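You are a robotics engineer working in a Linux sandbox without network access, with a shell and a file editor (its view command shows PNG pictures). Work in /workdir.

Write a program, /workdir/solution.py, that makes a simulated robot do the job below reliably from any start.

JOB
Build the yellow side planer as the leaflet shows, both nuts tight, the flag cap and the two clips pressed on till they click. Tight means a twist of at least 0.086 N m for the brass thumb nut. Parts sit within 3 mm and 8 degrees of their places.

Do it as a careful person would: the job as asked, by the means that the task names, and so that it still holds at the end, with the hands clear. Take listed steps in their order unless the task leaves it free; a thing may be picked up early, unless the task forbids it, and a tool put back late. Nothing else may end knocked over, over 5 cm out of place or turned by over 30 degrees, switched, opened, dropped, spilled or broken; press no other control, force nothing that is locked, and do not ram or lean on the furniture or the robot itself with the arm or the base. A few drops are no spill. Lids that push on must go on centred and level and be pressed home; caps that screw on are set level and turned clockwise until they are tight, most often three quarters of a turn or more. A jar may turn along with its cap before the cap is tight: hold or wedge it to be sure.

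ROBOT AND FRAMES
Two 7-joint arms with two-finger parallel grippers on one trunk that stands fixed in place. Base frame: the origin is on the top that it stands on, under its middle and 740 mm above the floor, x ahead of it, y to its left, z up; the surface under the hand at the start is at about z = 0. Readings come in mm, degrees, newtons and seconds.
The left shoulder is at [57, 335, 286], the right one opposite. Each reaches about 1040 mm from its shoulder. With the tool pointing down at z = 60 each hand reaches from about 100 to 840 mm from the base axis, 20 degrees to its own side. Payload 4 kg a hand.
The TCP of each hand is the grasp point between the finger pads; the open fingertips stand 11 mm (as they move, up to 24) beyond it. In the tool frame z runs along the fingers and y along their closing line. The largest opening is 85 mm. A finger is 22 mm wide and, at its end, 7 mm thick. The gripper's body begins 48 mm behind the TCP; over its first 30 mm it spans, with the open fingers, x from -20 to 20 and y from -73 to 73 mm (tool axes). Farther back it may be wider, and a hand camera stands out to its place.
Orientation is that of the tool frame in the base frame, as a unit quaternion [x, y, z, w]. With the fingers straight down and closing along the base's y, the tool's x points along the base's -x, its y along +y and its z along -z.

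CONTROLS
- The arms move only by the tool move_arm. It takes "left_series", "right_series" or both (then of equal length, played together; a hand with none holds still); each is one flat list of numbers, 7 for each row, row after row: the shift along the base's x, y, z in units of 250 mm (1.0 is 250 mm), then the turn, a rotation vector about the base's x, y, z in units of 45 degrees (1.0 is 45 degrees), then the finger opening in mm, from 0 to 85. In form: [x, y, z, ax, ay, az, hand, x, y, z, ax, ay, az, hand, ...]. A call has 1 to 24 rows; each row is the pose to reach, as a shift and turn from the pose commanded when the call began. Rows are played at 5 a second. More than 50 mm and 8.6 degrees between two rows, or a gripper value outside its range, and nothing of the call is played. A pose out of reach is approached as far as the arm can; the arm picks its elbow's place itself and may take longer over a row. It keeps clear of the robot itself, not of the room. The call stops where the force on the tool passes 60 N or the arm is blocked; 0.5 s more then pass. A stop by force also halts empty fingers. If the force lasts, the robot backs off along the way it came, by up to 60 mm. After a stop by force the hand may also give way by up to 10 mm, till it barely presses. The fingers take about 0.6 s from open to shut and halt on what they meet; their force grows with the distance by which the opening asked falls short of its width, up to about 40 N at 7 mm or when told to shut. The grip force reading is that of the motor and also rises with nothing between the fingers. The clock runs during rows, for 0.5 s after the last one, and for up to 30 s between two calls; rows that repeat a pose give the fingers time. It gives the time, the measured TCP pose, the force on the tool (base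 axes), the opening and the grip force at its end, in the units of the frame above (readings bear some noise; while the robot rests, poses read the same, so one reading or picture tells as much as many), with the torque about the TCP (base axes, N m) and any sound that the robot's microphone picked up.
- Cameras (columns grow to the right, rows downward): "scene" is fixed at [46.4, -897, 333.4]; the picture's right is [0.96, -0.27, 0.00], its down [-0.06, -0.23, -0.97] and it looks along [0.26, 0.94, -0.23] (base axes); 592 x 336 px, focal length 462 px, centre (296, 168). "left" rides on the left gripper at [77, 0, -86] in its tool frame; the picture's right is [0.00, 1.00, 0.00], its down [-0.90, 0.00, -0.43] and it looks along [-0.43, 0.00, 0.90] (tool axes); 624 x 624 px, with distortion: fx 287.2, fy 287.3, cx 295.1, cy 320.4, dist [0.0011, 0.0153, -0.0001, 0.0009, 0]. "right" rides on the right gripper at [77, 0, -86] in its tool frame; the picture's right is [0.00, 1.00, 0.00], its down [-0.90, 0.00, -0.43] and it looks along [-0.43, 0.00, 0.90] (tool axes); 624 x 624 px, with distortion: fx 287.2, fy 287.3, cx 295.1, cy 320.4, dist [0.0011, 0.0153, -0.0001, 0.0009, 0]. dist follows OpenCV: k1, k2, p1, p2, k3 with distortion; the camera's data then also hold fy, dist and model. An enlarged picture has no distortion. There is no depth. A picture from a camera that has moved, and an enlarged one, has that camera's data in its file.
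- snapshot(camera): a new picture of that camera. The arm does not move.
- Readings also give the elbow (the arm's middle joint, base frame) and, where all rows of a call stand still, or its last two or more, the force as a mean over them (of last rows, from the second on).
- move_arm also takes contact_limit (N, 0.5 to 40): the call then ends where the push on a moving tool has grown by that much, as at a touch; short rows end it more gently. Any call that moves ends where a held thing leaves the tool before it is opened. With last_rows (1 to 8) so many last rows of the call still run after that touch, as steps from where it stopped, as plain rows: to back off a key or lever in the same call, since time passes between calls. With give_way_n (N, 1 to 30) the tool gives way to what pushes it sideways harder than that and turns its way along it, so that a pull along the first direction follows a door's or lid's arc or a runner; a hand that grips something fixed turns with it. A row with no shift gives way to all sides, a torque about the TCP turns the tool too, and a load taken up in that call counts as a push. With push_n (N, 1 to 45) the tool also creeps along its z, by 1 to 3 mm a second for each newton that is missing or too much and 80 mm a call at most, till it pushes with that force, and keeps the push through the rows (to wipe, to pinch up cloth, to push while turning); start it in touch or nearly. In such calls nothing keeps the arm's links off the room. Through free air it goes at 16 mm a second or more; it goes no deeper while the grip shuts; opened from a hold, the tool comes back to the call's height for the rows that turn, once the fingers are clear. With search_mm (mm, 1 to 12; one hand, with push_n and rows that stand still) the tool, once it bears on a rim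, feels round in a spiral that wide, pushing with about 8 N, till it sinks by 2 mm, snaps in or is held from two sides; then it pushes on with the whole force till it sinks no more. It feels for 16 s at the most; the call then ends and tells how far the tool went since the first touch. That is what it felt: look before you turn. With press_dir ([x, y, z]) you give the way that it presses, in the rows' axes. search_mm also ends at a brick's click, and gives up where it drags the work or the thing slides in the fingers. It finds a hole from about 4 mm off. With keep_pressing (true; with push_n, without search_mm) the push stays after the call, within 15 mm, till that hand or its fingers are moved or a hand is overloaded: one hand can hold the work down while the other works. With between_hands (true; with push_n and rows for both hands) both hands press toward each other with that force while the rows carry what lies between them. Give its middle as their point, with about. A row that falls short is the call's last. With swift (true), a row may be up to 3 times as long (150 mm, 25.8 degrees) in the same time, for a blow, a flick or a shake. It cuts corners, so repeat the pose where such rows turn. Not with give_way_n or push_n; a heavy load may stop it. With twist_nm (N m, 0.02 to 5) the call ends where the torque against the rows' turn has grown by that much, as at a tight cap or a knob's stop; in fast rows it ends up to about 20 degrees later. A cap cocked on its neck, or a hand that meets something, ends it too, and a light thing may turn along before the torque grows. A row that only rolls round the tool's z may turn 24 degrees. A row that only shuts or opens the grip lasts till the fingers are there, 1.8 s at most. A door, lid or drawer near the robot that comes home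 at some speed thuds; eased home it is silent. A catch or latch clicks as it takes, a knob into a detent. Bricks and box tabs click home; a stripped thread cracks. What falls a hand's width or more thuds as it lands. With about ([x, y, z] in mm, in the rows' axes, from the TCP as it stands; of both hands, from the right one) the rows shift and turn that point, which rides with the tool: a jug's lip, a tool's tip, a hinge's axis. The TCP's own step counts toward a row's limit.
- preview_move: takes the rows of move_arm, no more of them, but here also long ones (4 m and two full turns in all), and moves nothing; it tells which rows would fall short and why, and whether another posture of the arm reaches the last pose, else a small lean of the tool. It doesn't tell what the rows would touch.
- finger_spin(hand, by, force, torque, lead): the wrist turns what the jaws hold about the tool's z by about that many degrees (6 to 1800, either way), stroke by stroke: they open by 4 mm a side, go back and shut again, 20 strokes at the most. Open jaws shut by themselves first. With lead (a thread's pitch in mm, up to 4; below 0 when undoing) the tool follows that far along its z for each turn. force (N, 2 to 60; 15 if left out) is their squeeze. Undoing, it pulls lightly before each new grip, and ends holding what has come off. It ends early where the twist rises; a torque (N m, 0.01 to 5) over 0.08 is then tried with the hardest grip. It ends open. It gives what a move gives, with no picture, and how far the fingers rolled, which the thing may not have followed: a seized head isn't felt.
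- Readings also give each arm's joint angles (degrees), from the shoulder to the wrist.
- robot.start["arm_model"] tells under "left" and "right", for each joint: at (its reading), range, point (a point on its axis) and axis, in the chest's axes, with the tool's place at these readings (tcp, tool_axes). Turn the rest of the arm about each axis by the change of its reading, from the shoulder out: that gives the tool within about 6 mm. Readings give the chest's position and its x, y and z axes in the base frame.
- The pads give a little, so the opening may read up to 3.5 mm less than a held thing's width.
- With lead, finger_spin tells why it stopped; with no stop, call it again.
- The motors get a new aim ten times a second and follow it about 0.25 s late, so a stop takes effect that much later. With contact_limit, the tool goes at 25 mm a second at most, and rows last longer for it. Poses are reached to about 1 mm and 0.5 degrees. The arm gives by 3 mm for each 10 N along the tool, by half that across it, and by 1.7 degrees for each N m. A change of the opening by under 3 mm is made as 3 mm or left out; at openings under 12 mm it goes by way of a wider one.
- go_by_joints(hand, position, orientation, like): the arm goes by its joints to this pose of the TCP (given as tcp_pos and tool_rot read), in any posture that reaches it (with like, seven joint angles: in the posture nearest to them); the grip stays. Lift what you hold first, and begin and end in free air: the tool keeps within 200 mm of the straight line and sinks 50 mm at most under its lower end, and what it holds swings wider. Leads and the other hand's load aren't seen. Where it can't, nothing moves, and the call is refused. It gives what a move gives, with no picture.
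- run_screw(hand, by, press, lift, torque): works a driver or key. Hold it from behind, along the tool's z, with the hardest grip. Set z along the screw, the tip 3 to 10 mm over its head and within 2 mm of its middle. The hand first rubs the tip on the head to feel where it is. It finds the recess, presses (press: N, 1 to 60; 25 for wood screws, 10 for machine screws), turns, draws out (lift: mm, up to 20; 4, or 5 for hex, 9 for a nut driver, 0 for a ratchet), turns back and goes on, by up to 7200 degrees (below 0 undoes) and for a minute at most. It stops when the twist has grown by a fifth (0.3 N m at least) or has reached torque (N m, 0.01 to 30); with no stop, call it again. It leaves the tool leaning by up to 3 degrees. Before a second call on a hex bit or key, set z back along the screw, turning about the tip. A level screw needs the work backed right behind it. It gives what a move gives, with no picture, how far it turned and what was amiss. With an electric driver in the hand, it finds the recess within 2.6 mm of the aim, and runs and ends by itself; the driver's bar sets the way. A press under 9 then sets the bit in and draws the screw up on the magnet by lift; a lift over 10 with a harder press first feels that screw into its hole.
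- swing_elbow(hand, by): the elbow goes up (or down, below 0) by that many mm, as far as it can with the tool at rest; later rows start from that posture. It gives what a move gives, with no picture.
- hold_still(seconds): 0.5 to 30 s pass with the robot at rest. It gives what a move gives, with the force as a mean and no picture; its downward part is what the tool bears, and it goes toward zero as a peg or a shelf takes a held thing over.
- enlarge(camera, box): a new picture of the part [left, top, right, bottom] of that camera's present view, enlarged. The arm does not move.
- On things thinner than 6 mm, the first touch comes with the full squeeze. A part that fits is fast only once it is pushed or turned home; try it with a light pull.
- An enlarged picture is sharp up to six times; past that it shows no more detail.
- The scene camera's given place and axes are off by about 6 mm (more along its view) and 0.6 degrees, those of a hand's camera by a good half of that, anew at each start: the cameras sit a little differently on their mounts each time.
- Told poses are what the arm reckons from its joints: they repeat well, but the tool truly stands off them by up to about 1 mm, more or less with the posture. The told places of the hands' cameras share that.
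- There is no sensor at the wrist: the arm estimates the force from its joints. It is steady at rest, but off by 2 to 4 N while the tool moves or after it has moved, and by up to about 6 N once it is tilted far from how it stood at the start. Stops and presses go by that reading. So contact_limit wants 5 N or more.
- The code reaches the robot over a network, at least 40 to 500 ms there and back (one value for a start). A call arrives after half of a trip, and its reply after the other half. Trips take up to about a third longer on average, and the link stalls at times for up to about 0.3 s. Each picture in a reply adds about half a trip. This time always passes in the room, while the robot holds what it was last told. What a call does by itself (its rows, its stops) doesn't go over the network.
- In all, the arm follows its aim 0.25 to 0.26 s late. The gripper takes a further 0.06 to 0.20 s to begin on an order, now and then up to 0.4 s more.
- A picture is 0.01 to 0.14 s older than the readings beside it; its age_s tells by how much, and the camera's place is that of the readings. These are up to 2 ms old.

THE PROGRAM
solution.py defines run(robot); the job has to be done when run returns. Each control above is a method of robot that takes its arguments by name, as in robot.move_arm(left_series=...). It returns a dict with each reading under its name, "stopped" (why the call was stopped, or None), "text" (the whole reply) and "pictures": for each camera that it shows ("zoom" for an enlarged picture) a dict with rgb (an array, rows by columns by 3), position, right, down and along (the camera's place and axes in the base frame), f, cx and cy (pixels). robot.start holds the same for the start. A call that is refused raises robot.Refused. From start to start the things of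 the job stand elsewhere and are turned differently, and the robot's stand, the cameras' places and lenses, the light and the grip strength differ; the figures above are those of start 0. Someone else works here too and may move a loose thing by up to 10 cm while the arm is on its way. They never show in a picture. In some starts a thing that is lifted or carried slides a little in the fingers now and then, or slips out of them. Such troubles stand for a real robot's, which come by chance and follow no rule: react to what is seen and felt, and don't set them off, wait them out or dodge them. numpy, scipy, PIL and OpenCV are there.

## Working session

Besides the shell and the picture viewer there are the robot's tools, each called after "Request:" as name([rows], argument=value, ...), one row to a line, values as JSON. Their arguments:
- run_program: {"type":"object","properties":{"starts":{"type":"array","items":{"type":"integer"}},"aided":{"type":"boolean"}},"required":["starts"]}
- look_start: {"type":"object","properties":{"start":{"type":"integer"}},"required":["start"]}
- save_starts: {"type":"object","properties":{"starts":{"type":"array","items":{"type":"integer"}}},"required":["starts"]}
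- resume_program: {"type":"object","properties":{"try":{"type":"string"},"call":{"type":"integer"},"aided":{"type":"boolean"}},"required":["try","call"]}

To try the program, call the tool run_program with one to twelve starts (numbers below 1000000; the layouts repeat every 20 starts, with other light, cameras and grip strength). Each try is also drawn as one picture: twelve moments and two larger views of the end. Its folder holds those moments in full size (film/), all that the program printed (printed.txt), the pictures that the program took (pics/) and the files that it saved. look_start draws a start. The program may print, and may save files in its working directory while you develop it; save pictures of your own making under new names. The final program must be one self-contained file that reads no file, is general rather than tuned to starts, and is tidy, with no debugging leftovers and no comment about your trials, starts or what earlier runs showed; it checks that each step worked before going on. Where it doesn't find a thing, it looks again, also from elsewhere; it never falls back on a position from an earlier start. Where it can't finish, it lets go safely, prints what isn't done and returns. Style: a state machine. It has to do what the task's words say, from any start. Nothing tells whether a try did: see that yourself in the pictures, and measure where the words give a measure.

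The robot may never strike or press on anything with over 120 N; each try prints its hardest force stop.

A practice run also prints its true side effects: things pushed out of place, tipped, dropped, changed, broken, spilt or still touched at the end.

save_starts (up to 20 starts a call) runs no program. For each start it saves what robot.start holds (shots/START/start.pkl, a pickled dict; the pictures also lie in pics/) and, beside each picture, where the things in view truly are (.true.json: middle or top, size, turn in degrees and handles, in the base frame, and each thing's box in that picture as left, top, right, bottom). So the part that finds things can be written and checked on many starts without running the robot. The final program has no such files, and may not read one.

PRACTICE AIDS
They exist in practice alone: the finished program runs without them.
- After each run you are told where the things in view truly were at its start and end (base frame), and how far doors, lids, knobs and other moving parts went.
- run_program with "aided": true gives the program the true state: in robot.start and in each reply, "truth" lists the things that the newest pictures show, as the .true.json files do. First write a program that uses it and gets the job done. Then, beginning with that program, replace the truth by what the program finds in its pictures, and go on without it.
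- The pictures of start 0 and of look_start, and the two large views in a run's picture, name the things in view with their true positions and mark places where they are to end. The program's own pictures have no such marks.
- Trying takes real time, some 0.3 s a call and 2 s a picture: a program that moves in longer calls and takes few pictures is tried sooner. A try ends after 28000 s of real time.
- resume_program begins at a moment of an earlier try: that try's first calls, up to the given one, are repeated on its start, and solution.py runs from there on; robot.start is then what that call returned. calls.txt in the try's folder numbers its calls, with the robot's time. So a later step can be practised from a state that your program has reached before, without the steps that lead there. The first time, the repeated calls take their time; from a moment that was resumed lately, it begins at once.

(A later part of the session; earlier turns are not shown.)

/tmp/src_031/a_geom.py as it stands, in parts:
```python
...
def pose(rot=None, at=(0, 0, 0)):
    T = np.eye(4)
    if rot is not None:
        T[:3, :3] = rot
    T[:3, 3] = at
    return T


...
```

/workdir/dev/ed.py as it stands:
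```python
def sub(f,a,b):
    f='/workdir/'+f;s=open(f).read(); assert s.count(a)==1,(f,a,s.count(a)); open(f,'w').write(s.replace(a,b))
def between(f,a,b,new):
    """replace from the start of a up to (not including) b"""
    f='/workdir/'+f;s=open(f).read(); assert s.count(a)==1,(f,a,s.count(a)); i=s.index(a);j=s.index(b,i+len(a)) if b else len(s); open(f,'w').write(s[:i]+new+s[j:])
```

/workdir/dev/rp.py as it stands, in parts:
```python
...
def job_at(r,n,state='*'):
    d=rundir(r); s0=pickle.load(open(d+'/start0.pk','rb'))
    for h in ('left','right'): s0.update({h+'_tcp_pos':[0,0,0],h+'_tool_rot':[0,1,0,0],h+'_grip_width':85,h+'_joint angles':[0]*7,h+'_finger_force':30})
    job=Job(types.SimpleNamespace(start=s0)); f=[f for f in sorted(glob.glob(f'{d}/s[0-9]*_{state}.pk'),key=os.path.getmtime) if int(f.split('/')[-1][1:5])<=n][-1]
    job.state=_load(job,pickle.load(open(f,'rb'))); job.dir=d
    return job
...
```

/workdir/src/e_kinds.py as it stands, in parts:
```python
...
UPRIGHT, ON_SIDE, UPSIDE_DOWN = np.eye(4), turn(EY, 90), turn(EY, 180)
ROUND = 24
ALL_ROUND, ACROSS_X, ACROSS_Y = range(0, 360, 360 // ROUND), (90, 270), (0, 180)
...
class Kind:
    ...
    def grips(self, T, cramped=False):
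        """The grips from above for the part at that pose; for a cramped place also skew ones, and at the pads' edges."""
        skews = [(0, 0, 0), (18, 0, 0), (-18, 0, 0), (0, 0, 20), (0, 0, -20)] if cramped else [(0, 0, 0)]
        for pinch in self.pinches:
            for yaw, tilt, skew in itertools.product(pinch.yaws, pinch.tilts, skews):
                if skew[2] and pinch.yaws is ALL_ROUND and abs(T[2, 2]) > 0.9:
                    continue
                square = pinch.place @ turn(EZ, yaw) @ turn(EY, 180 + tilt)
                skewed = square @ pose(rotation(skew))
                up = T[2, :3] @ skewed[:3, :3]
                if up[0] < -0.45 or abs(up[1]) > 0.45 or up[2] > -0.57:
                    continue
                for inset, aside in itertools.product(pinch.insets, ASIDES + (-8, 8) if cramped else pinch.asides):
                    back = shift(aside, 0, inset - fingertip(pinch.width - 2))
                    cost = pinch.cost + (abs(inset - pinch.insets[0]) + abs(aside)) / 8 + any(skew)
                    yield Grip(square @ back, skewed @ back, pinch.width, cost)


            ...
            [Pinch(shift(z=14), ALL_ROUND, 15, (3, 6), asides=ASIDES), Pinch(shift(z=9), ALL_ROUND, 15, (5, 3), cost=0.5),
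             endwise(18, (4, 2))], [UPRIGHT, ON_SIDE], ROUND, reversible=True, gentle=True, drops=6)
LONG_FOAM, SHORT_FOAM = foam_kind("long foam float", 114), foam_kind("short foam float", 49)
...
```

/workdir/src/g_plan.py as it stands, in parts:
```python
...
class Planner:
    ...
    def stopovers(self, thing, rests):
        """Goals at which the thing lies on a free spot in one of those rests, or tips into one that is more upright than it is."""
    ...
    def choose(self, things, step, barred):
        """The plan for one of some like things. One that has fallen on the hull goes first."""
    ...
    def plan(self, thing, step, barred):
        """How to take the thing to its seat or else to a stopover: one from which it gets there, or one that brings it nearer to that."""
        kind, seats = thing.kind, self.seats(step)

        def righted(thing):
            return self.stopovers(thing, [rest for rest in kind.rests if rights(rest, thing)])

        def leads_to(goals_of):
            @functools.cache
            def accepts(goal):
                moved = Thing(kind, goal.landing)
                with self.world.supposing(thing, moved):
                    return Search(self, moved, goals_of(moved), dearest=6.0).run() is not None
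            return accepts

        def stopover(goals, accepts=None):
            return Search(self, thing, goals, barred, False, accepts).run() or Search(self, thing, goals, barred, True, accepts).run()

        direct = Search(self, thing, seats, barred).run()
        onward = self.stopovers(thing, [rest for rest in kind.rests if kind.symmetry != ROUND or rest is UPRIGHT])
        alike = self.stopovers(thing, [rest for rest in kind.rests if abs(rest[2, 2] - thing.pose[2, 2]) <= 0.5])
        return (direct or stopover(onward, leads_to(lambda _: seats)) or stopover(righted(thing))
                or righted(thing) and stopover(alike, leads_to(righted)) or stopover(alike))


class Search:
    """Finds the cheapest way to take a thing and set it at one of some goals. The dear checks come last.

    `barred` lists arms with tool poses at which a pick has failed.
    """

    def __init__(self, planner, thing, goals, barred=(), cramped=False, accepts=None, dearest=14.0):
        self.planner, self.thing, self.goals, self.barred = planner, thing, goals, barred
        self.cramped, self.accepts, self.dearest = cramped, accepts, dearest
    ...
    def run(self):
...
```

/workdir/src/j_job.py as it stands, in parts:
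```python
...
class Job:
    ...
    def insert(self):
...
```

```bash
cd /workdir; grep -E '^==|confirm|inhand|^[A-Z_]+:|feel|single|id#.*(cap|nut)|left the' runs/032_start115/log.txt | tail -n +5 | cut -c1-170 | head -100
```

```text
   id#37 flag cap[178.2 -78.6   6.7] up[-1.  0. -0.] s0.85 f0.71 v1.00 w1.70 1.6s
== flag cap[178.2 -78.6   6.7] up[-1.  0. -0.] l c2.6 lean 11/48 w14/26 g0.2 VIA [ 461.9 -275.    21.6] up[-0.5  0.   0.8]  0s
SCRIPT: flag cap up tilt 91 [178.2 -78.6   6.7] goal 32
   confirm#41 flag cap[178.2 -76.9   6.6] up[-1.  0. -0.] s0.91 f0.78 v1.00 w2.03 d[-0.   1.8 -0.2 -0.   0.  -0.1]
   feel#43 free d[-0.6  0.  -0.  -0.   0.1  0. ] F[ 0.4 -0.9  1.7]
   inhand#46 d[-0.7  0.  -0.   0.   0.6  0. ] s0.90 n102 w13.3 0.1s
   inhand#49 d[-0.2  0.   0.3  0.   0.3 -0. ] s0.93 n102 w13.3 0.1s
   feel#51 free d[ 0.1 -0.2  2.4  0.2 -0.   0.4] F[-1.8  1.   6.5]
== flag cap[ 465.  -275.1   24. ] up[0. 0. 1.] l c5.4 lean 37/41 w14/26 g0.9 VIA [447.3  60.   24.8] up[-1.   0.   0.2]  0s
SCRIPT: flag cap 78 tilt 0 [ 465.  -275.1   24. ] goal 78
   confirm#55 flag cap[ 457.6 -274.8   24. ] up[-0.  0.  1.] s0.99 f0.89 v1.00 w2.18 d[-7.5  0.3 -0.   0.   0.  -0. ]
   feel#57 free d[ 0.4 -0.4  0.1  0.1  0.1  0.2] F[-1.1  0.8  2.6]
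   inhand#60 d[-0.   0.   0.3  0.  -0.1  0. ] s0.98 n113 w13.9 0.1s
   inhand#63 d[-0.1  0.   0.1  0.  -0.   0. ] s0.98 n113 w13.9 0.1s
   feel#65 free d[ 0.2 -0.4  0.1 -0.2  0.1 -0.2] F[ 2.3 -2.4  1.5]
== flag cap[450.2  54.9  25.1] up[-1.  0.  0.] l c2.5 lean 10/48 w14/26 g0.2 VIA [ 466.7 -272.4   21.6] up[-0.5  0.   0.8]  0s
SCRIPT: flag cap up tilt 90 [450.2  54.9  25.1] goal 32
   single flag cap[452.2  52.4  25. ] up[-1.  0. -0.] s0.62 f0.72 v1.00 w1.69 -> pair 6.7s
   confirm#74 flag cap[452.   52.4  24. ] up[-0.9  0.  -0.4] s0.77 f0.80 v1.00 w1.25 d[ 1.8 -3.   1.3 19.7 12.   2.7]
== flag cap[452.   52.4  24. ] up[-0.9  0.  -0.4] r c5.4 lean 43/38 w14/26 g0.9 VIA [ 465.1 -272.    21.6] up[-0.5  0.   0.8]  0s
SCRIPT: flag cap up tilt 113 [452.   52.4  24. ] goal 32
   single flag cap[452.5  51.3  23.4] up[-0.9  0.  -0.4] s0.89 f0.77 v1.00 w2.10 -> pair 5.8s
   confirm#82 flag cap[452.5  51.4  23.1] up[-0.9  0.  -0.4] s0.86 f0.78 v1.00 w1.99 d[ 0.7 -0.9 -0.8  0.5  0.3 -2.7]
   feel#84 free d[-0.1  0.2  0.1  0.1 -0.2  0.1] F[ 1.   2.7 -0.4]
   inhand#87 d[ 0.1  0.  -0.1 -0.   0.5  0. ] s0.88 n103 w13.9 0.1s
   inhand#90 d[ 0.   0.  -0.1 -0.   0.5  0. ] s0.87 n102 w13.9 0.1s
   feel#92 free d[-0.  -0.2 -0.4 -0.  -0.2 -0. ] F[-0.1  2.6 -0.9]
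== flag cap[ 465.  -275.1   24. ] up[0. 0. 1.] r c4.1 lean 30/48 w14/26 g0.9 VIA [ 462.2 -270.    24.8] up[-1.   0.   0.2]  0s
SCRIPT: flag cap 78 tilt 0 [ 465.  -275.1   24. ] goal 78
   confirm#98 flag cap[ 475.  -278.9   24. ] up[-0.  0.  1.] s0.03 f0.00 v1.00 w-0.07 UNSURE d[10.  -3.6  0.   0.   0.  99. ]
APPROACH: the flag cap is not where it was seen
   id#106 thumb nut[ 391.  -186.1   34.9] up[-1. -0. -0.] s0.47 f0.75 v1.00 w1.44 UNSURE 0.8s
   id#107 thumb nut[490.7 -88.3  24.3] up[0. 0. 1.] s0.75 f0.83 v1.00 w1.93 0.9s
   id#116 flag cap[ 452.9 -191.6   24. ] up[ 0. -0.  1.] s0.92 f0.66 v1.00 w1.91 1.9s
== NO PLAN flag cap 0s
SCRIPT: flag cap 78 tilt 0 [ 452.9 -191.6   24. ] None
== NO PLAN flag cap 0s
SCRIPT: flag cap 168 tilt 0 [ 452.9 -191.6   24. ] None
== thumb nut[258.6 -17.7  24.3] up[-0.  0.  1.] r c3.3 lean 30/48 w18/30 g0.2 VIA [ 462.  -269.8   26.7] up[-1.   0.   0.2]  0s
SCRIPT: thumb nut 78 tilt 0 [258.6 -17.7  24.3] goal 78
   confirm#119 thumb nut[257.9 -16.5  24.3] up[-0.  0.  1.] s0.78 f0.85 v1.00 w2.03 d[-0.7  1.2  0.  -0.  -0.  -0.6]
   feel#121 free d[-0.2  0.1  0.2 -0.1 -0.1  0.1] F[ 0.2  1.  -0.8]
   inhand#124 d[ 0.1  0.   0.1  0.  -0.2  0. ] s0.83 n125 w18.0 0.1s
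   inhand#127 d[ 0.3  0.   0.   0.  -0.3  0. ] s0.83 n125 w18.0 0.1s
   feel#129 free d[ 0.7 -0.5  0.9  0.3  0.2  0.1] F[0.7 1.7 3.4]
== thumb nut[ 465.  -275.1   27. ] up[-1.  0.  0.] r c2.2 lean 20/38 w18/30 g0.2 VIA [ 465.  -271.8   22.5] up[-0.5  0.   0.8]  0s
SCRIPT: thumb nut up tilt 90 [ 465.  -275.1   27. ] goal 32
   confirm#136 thumb nut[ 465.6 -276.4   26.9] up[-1.  0. -0.] s0.74 f0.90 v1.00 w2.07 d[ 0.6 -1.2 -0.1  0.1  0.  -1.3]
   feel#138 free d[ 0.6 -0.2 -0.3  0.1 -0.2  0.1] F[-0.1  0.4 -1.1]
  #140 t382 move_a4 r  p[ 469.2 -283.7   66.2] F[-0.9  1.7 -0.8] M[-0.11, -0.26, -0.2] w0.0 g20.4  stopped in row 3 (right hand): the held thing left the tool; the comman
GRASP: the right arm was stopped: stopped in row 3 (right hand): the held thing left the tool; the commanded pose is now the measured one
   id#148 thumb nut[ 392.4 -186.5   32.2] up[ 0.  0. -1.] s0.44 f0.76 v1.00 w1.49 UNSURE 0.6s
   id#149 thumb nut[490.4 -88.3  24.3] up[0. 0. 1.] s0.78 f0.87 v1.00 w1.99 0.7s
   id#150 thumb nut[ 315.9 -114.8   39.9] up[-1. -0. -0.] s0.11 f0.25 v1.00 w0.44 UNSURE 0.8s
   id#151 thumb nut[ 390.  -178.1   32.2] up[-0. -0.  1.] s0.35 f0.63 v1.00 w1.23 UNSURE 0.6s
   id#159 thumb nut[ 461.6 -273.2   26.9] up[-1. -0. -0.] s0.79 f0.91 v1.00 w2.00 0.6s
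== thumb nut[ 461.6 -273.2   26.9] up[-1. -0. -0.] r c2.2 lean 21/38 w18/30 g0.2 VIA [ 465.  -271.8   22.5] up[-0.5  0.   0.8]  0s
SCRIPT: thumb nut up tilt 91 [ 461.6 -273.2   26.9] goal 32
   confirm#162 thumb nut[ 463.2 -272.7   26.8] up[-1.  0. -0.] s0.76 f0.88 v1.00 w2.06 d[ 1.6  0.6 -0.1  0.   0.1 -1.4]
   feel#164 free d[-0.   0.  -0.5  0.2  0.   0.3] F[ 0.5  1.4 -2.1]
  #166 t453 move_a4 r  p[ 470.1 -277.2   67.4] F[ 2.   1.7 -3. ] M[0.03, 0.5, 0.0] w0.0 g20.3  stopped in row 4 (right hand): the held thing left the tool; the commanded 
GRASP: the right arm was stopped: stopped in row 4 (right hand): the held thing left the tool; the commanded pose is now the measured one
   id#174 thumb nut[ 392.6 -187.1   32.2] up[ 0.  0. -1.] s0.47 f0.72 v1.00 w1.47 UNSURE 0.8s
   id#175 thumb nut[490.4 -88.8  24.3] up[0. 0. 1.] s0.78 f0.84 v1.00 w1.95 0.9s
   id#176 thumb nut[ 319.6 -114.1   39.9] up[-1.  0. -0.] s0.09 f0.26 v1.00 w0.44 UNSURE 0.9s
   id#177 thumb nut[ 389.8 -178.6   32.2] up[-0. -0.  1.] s0.36 f0.61 v1.00 w1.19 UNSURE 0.7s
   id#185 thumb nut[ 458.1 -270.8   26.9] up[-1.  0. -0.] s0.77 f0.90 v1.00 w1.99 0.7s
== thumb nut[ 458.1 -270.8   26.9] up[-1.  0. -0.] r c2.3 lean 11/48 w18/30 g0.0 VIA [ 465.  -271.8   22.5] up[-0.5  0.   0.8]  0s
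SCRIPT: thumb nut up tilt 91 [ 458.1 -270.8   26.9] goal 32
   confirm#188 thumb nut[ 459.4 -270.1   26.8] up[-1. -0. -0.] s0.78 f0.87 v1.00 w2.06 d[ 1.4  0.9 -0.1  0.1  0.1 -1.3]
   feel#190 free d[-0.1  0.3 -0.6  0.2 -0.2 -0.1] F[-0.1 -0.4 -1.4]
   inhand#193 d[ 0.3  0.   0.6  0.  -0.5  0. ] s0.95 n111 w18.0 0.1s
   inhand#195 d[-0.1  0.   0.1  0.  -0.1  0. ] s0.96 n110 w18.0 0.1s
   feel#197 hit d[-0.2 -0.1  1.8 -0.1  0.   0.1] F[0.6 2.5 0.7]
== thumb nut[ 465.  -275.1   24.2] up[0. 0. 1.] r c2.9 lean 30/48 w18/30 g0.2 VIA [ 462.  -269.8   26.7] up[-1.   0.   0.2]  0s
SCRIPT: thumb nut 78 tilt 0 [ 465.  -275.1   24.2] goal 78
   confirm#201 thumb nut[ 465.1 -270.4   24.3] up[ 0. -0.  1.] s0.72 f0.93 v1.00 w2.07 d[ 0.1  4.7  0.1 -0.1  0.  -0. ]
   feel#203 free d[ 0.1 -0.3 -0.2 -0.1 -0.1  0.2] F[ 0.   1.2 -1.9]
   inhand#206 d[ 0.3  0.1  0.2  0.  -0.4  0. ] s0.84 n125 w18.0 0.1s
   inhand#209 d[ 0.3  0.   0.1  0.  -0.3  0. ] s0.82 n126 w18.0 0.1s
   feel#211 free d[ 0.6  0.   1.2  0.1  0.  -0.1] F[3.  0.8 0.6]
== thumb nut[ 465.  -275.1   27. ] up[-1.  0.  0.] r c2.9 lean 30/48 w18/30 g0.2 VIA [ 464.4 -274.    31.7] up[-0.2  0.  -1. ]  0s
SCRIPT: thumb nut 168 tilt 90 [ 465.  -275.1   27. ] goal 168
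   confirm#217 thumb nut[ 466.2 -273.8   26.9] up[-1.  0. -0.] s0.79 f0.85 v1.00 w2.05 d[ 1.1  1.3 -0.1  0.3  0.1  0.3]
   feel#219 free d[ 0.   0.  -0.2 -0.2  0.   0.1] F[ 0.8  1.8 -0.6]
   inhand#222 d[ 0.   0.   0.2 -0.2 -1.2  0.3] s0.87 n98 w18.0 0.1s
   inhand#225 d[-0.1  0.   0.1 -0.2 -0.1  0.3] s0.90 n97 w18.0 0.1s
   feel#227 free d[ 0.6  0.3 -0.   0.2  0.1  0.1] F[ 0.7  2.6 -0.7]
== thumb nut[ 465.  -275.1   24.2] up[-0.  0. -1.] r c4.2 lean 20/54 w18/36 g0.2 VIA [ 468.  -280.3   29.5] up[-1.   0.  -0.3]  0s
SCRIPT: thumb nut up tilt 180 [ 465.  -275.1   24.2] goal 106
   confirm#233 thumb nut[ 466.2 -275.4   24.3] up[ 0.  0. -1.] s0.76 f0.80 v1.00 w1.95 d[ 1.2 -0.3  0.1  0.1  0.   0.1]
   feel#235 free d[-0.   0.  -0.1 -0.1 -0.1 -0. ] F[ 0.5  2.2 -0.8]
   inhand#238 d[ 0.2  0.   0.2  0.  -0.5 -0. ] s0.87 n153 w18.0 0.1s
   inhand#242 d[-0.   0.   0.1  0.  -0.3 -0. ] s0.87 n153 w18.0 0.1s
   feel#244 free d[ 0.5 -1.   1.6 -0.1  0.   0.1] F[1.8 0.4 1.7]
== thumb nut[ 465.  -275.1   27. ] up[-1.  0.  0.] r c2.1 lean 10/48 w18/30 g0.0 VIA [ 466.7 -278.    22.5] up[-0.5  0.   0.8]  0s
SCRIPT: thumb nut up tilt 90 [ 465.  -275.1   27. ] goal 32
   confirm#250 thumb nut[ 466.8 -278.    27. ] up[-1. -0.  0.] s0.80 f0.87 v1.00 w2.07 d[ 1.9 -2.8 -0.   0.2  0.1  1.5]
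   feel#252 free d[-0.2 -0.2  0.1 -0.2  0.1 -0.1] F[-0.2  2.4 -1. ]
   inhand#255 d[-0.  -0.   0.3  0.  -0.9 -0. ] s0.86 n150 w18.0 0.1s
```

```bash
cd /workdir; cat > /tmp/e5.py <<'E'
import sys; sys.path.insert(0,'dev')
from ed import *
sub('src/e_kinds.py','''        for pinch in self.pinches:
            for yaw''','''        for pinch in self.pinches:
            rolling = pinch.yaws is ALL_ROUND and abs(T[2, 2]) < 0.9        # a shallow grip would let it roll out
            for yaw''')
sub('src/e_kinds.py','''if skew[2] and pinch.yaws is ALL_ROUND and abs(T[2, 2]) > 0.9:''','''if skew[2] and pinch.yaws is ALL_ROUND and not rolling:''')
sub('src/e_kinds.py','''pinch.cost + (abs(inset - pinch.insets[0]) + abs(aside)) / 8 + any(skew)''','''pinch.cost + (abs(inset - pinch.insets[0]) + abs(aside)) / 8 + any(skew) + (rolling and inset < 3)''')
E
python3 /tmp/e5.py; (timeout 200 python3 dev/t_flip.py 1 9 > /tmp/f1.txt 2>&1 &  timeout 200 python3 dev/t_plan.py 15 16 5 > /tmp/f2.txt 2>&1; wait); cat /tmp/f1.txt /tmp/f2.txt; python3 dev/build.py debug dbg2; python3 - <<'E'
import sys; sys.path.insert(0,'dev')
from rp import *
job=job_at('031_start116',482,'CHOOSE'); print(job.choose(), job.planner.slack, job.plan.cost, job.plan.arm.name)
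E
```

```text
9 flag cap 90 [ 463. -330.   25.] [r c3.1 l10/48 w14/26 e2 g0.0 ->32 2s] [l c0.3 l0/0 w14/26 g0.2 ->0 1s] 
10 thumb nut 90 [278. 237.  27.] [r c2.9 l10/48 w18/30 g0.0 ->32 2s] [l c0.3 l0/0 w18/30 g0.2 ->0 1s] 
1 flag cap 180 [ 271. -281.   24.] [r c3.9 l20/54 w14/26 e2 g0.2 ->106 2s] [l c3.1 l10/48 w14/26 e2 g0.0 ->32 2s] [l c0.3 l0/0 w14/26 g0.2 ->0 1s] 
0 flag cap 90 [467. 152.  25.] [l c3.1 l10/48 w14/26 e2 g0.0 ->32 2s] [l c0.3 l0/0 w14/26 g0.2 ->0 1s] 
14 thumb nut 180 [469. -22.  24.] [r c4.8 l30/44 w18/30 e2 g0.9 ->106 2s] [l c2.3 l10/48 w18/30 g0.0 ->32 5s] [l c0.3 l0/0 w18/30 g0.2 ->0 1s] 
3 flag cap 90 [348. 195.  25.] [l c3.2 l10/48 w14/26 e2 g0.0 ->32 3s] [l c0.3 l0/0 w14/26 g0.2 ->0 1s] 
8 flag cap 180 [315. -69.  51.] [r c4.1 l30/44 w14/26 e1 g0.2 ->106 1s] [l c3.2 l10/48 w14/26 e2 g0.0 ->32 4s] [l c0.3 l0/0 w14/26 g0.2 ->0 1s] 
0 thumb nut 90 [354. 258.  27.] [l c2.2 l10/48 w18/30 g0.0 ->32 2s] [l c0.3 l0/0 w18/30 g0.2 ->0 1s] 
6 flag cap 90 [308. -26.  52.] [l c0.9 l10/10 w14/26 g0.0 ->90 8s] [l c3.1 l10/48 w14/26 e2 g0.0 ->32 2s] [l c0.3 l0/0 w14/26 g0.2 ->0 1s] 
15 slug:l c0.1 l0/0 w15/27 g0.0 8s
   slug:l c0.1 l0/0 w15/27 g0.0 8s
   slug:l c1.9 l30/30 w15/27 e2 g0.0 7s
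   slug:VIA[[176. 277.] r c1.7 l10/10 w15/27 g0.0] l c8.3 l53/37 w15/27 e6 g0.6 10s
   flag c:VIA[[177. -78.] r c3.1 l10/48 w14/26 e2 g0.0] l c0.3 l0/0 w14/26 g0.2 3s
   red cl:VIA[[ 316. -238.] r c0.4 l1/0 w15/27 g0.0] r c4.4 l30/60 w15/27 g0.2 2s
   blue c:r c4.0 l38/53 w15/39 g0.2 0s
16 thumb :VIA[[ 252. -396.] r c0.8 l10/10 w18/30 g0.2] l c0.3 l0/0 w18/30 g0.2 2s
   blue c:VIA[[ 233. -517.] r c0.4 l10/10 w15/27 g0.2] r c3.7 l37/53 w15/27 g0.2 2s
5 slug:l c0.1 l0/0 w15/27 g0.0 11s
   slug:l c0.1 l0/0 w15/27 g0.0 10s
   slug:l c0.9 l20/20 w15/27 e1 g0.0 10s
   slug:r c1.7 l20/20 w15/27 e1 g0.0 8s
   red cl:r c3.8 l31/60 w15/27 g0.2 0s
   blue c:VIA[[ 150. -337.] r c5.7 l45/45 w42/54 g2.9] l c3.3 l30/60 w15/27 g0.2 14s
2618 lines
State.APPROACH 1 7.957477528774682 left
```

```bash
cd /workdir; cat > /tmp/e6.py <<'E'
import sys; sys.path.insert(0,'dev')
from ed import *
sub('src/e_kinds.py','''ROUND, reversible=True, gentle=True, drops=6)''','''ROUND, reversible=True, gentle=True, drops=6, tips=(0, 16))''')
sub('src/g_plan.py','''        def leads_to(goals_of):
''','''        def leads_to(goals_of, dearest=6.0):
''')
sub('src/g_plan.py','''goals_of(moved), dearest=6.0)''','''goals_of(moved), dearest=dearest)''')
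between('src/g_plan.py','''        direct = Search(self, thing, seats, barred).run()
''','''class Search:''','''        direct = Search(self, thing, seats, barred).run()
        if direct and direct.cost < 5:
            return direct
        onward = self.stopovers(thing, [rest for rest in kind.rests if kind.symmetry != ROUND or rest is UPRIGHT])
        if direct:      # an awkward one gives way to two much easier ones
            easier = leads_to(lambda _: seats, direct.cost - 3)
            return Search(self, thing, onward, barred, False, easier, direct.cost - 1.5).run() or direct
        alike = self.stopovers(thing, [rest for rest in kind.rests if abs(rest[2, 2] - thing.pose[2, 2]) <= 0.5])
        return (stopover(onward, leads_to(lambda _: seats)) or stopover(righted(thing))
                or righted(thing) and stopover(alike, leads_to(righted)) or stopover(alike))


''')
E
python3 /tmp/e6.py; (timeout 570 python3 dev/t_plan.py 0 1 2 3 4 5 6 7 8 9 > /tmp/f1.txt 2>&1 &  timeout 570 python3 dev/t_plan.py 15 10 11 12 13 14 16 17 18 19 > /tmp/f2.txt 2>&1; wait); cat /tmp/f1.txt /tmp/f2.txt | grep -E '^[0-9]|VIA|c[5-9]\.|\*' | cut -c1-150
```

```text
0 red cl:r c3.6 l30/60 w15/27 g0.2 0s
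1 long f:r c5.6 l37/37 w49/54 e4 g0.0 2s
   red cl:VIA[[ 198. -248.] l c3.2 l2/37 w16/28 g1.8] l c3.7 l37/53 w15/27 g0.2 2s
   blue c:VIA[[ 167. -292.] l c1.7 l19/20 w15/27 g0.2] r c4.4 l37/53 w15/27 g0.2 2s
2 slug:l c0.2 l0/0 w15/27 g0.0 16s
   thumb :VIA[[ 112. -255.] l c3.4 l20/20 w18/30 g0.2] l c0.3 l0/0 w18/30 g0.2 14s
   red cl:l c5.1 l31/60 w15/27 g1.2 7s
   blue c:VIA[[ 176. -424.] r c1.4 l19/20 w15/27 g0.2] r c3.8 l37/53 w15/27 g0.2 2s
3 slug:l c0.2 l0/0 w15/27 g0.0 5s
   red cl:VIA[[149. -71.] l c1.3 l16/20 w15/33 g0.2] r c3.9 l37/53 w15/27 g0.2 1s
   blue c:VIA[[ 221. -340.] l c1.4 l9/10 w15/27 g0.2] l c4.9 l30/60 w16/28 g1.8 2s
4 red cl:r c4.3 l31/60 w15/27 g0.2 0s
   blue c:VIA[[ 193. -380.] r c4.0 l27/53 w15/20 g1.0] l c3.4 l30/60 w15/27 g0.2 4s
5 slug:l c0.1 l0/0 w15/27 g0.0 11s
   blue c:VIA[[ 150. -337.] r c5.7 l45/45 w42/54 g2.9] l c3.3 l30/60 w15/27 g0.2 15s
6 flag c:VIA[[ 151. -316.] r c3.8 l37/37 w14/26 g0.9] l c0.3 l0/0 w14/26 g0.2 16s
   red cl:VIA[[ 193. -249.] l c2.8 l8/10 w15/27 g2.0] r c4.2 l37/53 w15/27 g0.2 3s
7 short :l c3.2 l30/30 w49/61 e3 g0.0 2s
   blue c:VIA[[ 288. -330.] r c0.4 l9/10 w15/27 g0.2] r c4.4 l37/53 w15/27 g0.2 1s
8 slug:l c0.4 l10/10 w15/27 g0.0 5s
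   red cl:VIA[[ 251. -254.] r c0.8 l9/10 w15/27 g0.2] l c3.5 l30/60 w15/27 g0.2 1s
9 thumb :VIA[[398.  19.] l c1.0 l0/0 w18/30 g0.6] l c0.3 l0/0 w18/30 g0.2 3s
   blue c:VIA[[ 221. -319.] r c1.3 l18/20 w15/27 g0.2] r c4.4 l37/53 w15/27 g0.2 2s
15 slug:l c0.1 l0/0 w15/27 g0.0 8s
   slug:VIA[[176. 277.] r c1.7 l10/10 w15/27 g0.0] VIA[[ 465. -275.] r c2.7 l20/54 w15/27 g0.0] r c0.1 l0/0 w15/27 g0.0 15s
   flag c:VIA[[177. -78.] r c3.1 l10/48 w14/26 e2 g0.0] l c0.3 l0/0 w14/26 g0.2 3s
   red cl:VIA[[ 316. -238.] r c0.4 l1/0 w15/27 g0.0] r c4.4 l30/60 w15/27 g0.2 2s
10 slug:r c0.9 l10/10 w15/27 g0.0 7s
   slug:VIA[[201. 349.] l c3.0 l30/30 w15/27 g1.0] r c0.1 l0/0 w15/27 g0.0 12s
   red cl:VIA[[259. -56.] r c0.4 l1/0 w15/23 g0.0] l c3.5 l37/53 w15/27 g0.2 1s
   blue c:VIA[[ 200. -363.] r c6.4 l37/37 w16/28 g2.2] l c5.1 l45/45 w14/38 g0.9 7s
11 slug:l c0.1 l0/0 w15/27 g0.0 12s
   blue c:VIA[[ 186. -329.] l c4.5 l9/10 w15/20 g1.0] r c4.4 l37/53 w15/27 g0.2 7s
12 slug:l c0.2 l0/0 w15/27 g0.0 9s
   red cl:VIA[[ 216. -253.] l c0.9 l1/0 w15/27 g0.0] l c3.5 l37/53 w15/27 g0.2 1s
   blue c:VIA[[ 142. -378.] r c8.0 l37/37 w42/66 skew g4.2] l c3.6 l37/53 w15/27 g0.2 6s
13 red cl:VIA[[ 171. -245.] l c0.9 l9/10 w15/27 g0.2] l c3.6 l30/60 w15/27 g0.2 1s
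   blue c:VIA[[ 185. -378.] r c4.5 l30/30 w42/54 g3.0] l c3.2 l30/60 w15/27 g0.2 5s
14 slug:r c0.8 l10/10 w15/27 g0.0 7s
16 thumb :VIA[[ 252. -396.] r c0.8 l10/10 w18/30 g0.2] l c0.3 l0/0 w18/30 g0.2 2s
   blue c:VIA[[ 233. -517.] r c0.4 l10/10 w15/27 g0.2] r c3.7 l37/53 w15/27 g0.2 2s
17 slug:r c0.5 l0/0 w15/27 g0.0 7s
   slug:VIA[[152. 287.] r c3.9 l20/20 w15/23 g1.0] r c0.1 l0/0 w15/27 g0.0 13s
   red cl:VIA[[ 128. -269.] r c7.9 l37/37 w42/47 g3.0] l c3.4 l37/53 w15/27 g0.2 21s
   blue c:VIA[[ 223. -353.] l c1.4 l1/0 w15/27 g0.0] l c3.7 l30/60 w15/27 g0.2 2s
18 red cl:r c3.9 l31/60 w15/20 g0.2 0s
   blue c:VIA[[ 235. -326.] l c1.2 l1/0 w15/27 g0.0] l c3.4 l30/60 w15/27 g0.2 1s
19 red cl:VIA[[ 218. -307.] l c1.1 l1/0 w15/27 g0.0] l c3.5 l30/60 w15/27 g0.2 1s
```

```bash
cd /workdir && ls src dev runs | head -150 && wc src/*.py
```

```text
dev:
base0.py
build.py
data.py
dbg2.py
debug.py
ed.py
exp1.py
exp10.py
exp11.py
exp12.py
exp13.py
exp14.py
exp15.py
exp2.py
exp3.py
exp4.py
exp5.py
exp6.py
exp7.py
exp8.py
exp9.py
explib.py
fromtruth.py
he.pk
hull.pk
lg.sh
lib.py
log.sh
ls.sh
m.py
m_fin.py
m_flag.py
m_foam.py
m_he.py
m_hole.py
m_hull.py
m_ik.py
m_parts.py
m_parts2.py
m_parts3.py
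m_room.py
mk_tones.py
mont.py
rect.py
rp.py
sm.py
st.py
t_arm.py
t_base.py
t_bore.py
t_cal.py
t_carry.py
t_col.py
t_col2.py
t_conf.py
t_dark.py
t_flip.py
t_foam.py
t_full.py
t_hand.py
t_hole.py
t_id.py
t_insp.py
t_kin.py
t_loc.py
t_moved.py
t_near.py
t_np.py
t_np2.py
t_nut.py
t_pair.py
t_pair2.py
t_plan.py
t_play.py
t_rec.py
t_seat.py
t_stats.py
t_tone.py
t_tones.py
t_why.py
t_why2.py
tones.pk
truth.py

runs:
002_start0
003_start0
004_start0
005_start0
006_start0
007_start0
008_start0
009_start0
010_start0
011_start0
012_start21
012_start24
013_start23
013_start25
013_start30
013_start32
013_start35
013_start36
014_start0
014_start21
014_start24
015_start0
016_start0
017_start0
017_start21
017_start24
018_start24
019_start0
019_start21
019_start24
019_start25
020_start25
021_start42
021_start43
021_start46
021_start47
021_start48
021_start49
021_start50
021_start51
021_start52
021_start53
021_start54
021_start55
022_start7
023_start50
024_start50
025_start62
025_start63
025_start66
025_start69
025_start71
025_start72
025_start73
025_start74
025_start75
025_start76
025_start77
025_start78
026_start7
027_start73
028_start82
028_start83
028_start86
   207    849   7043 src/a_geom.py
   133    976   6414 src/b_parts.py
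   247   1473  12465 src/c_fit.py
   240   1308  11493 src/d_arm.py
   174   1256   9397 src/e_kinds.py
   177   1011   8205 src/f_world.py
   378   2504  20214 src/g_plan.py
   191   1335  10627 src/h_see.py
   328   2126  18246 src/i_eyes.py
   410   1963  18534 src/j_job.py
  2485  14801 122638 total
```

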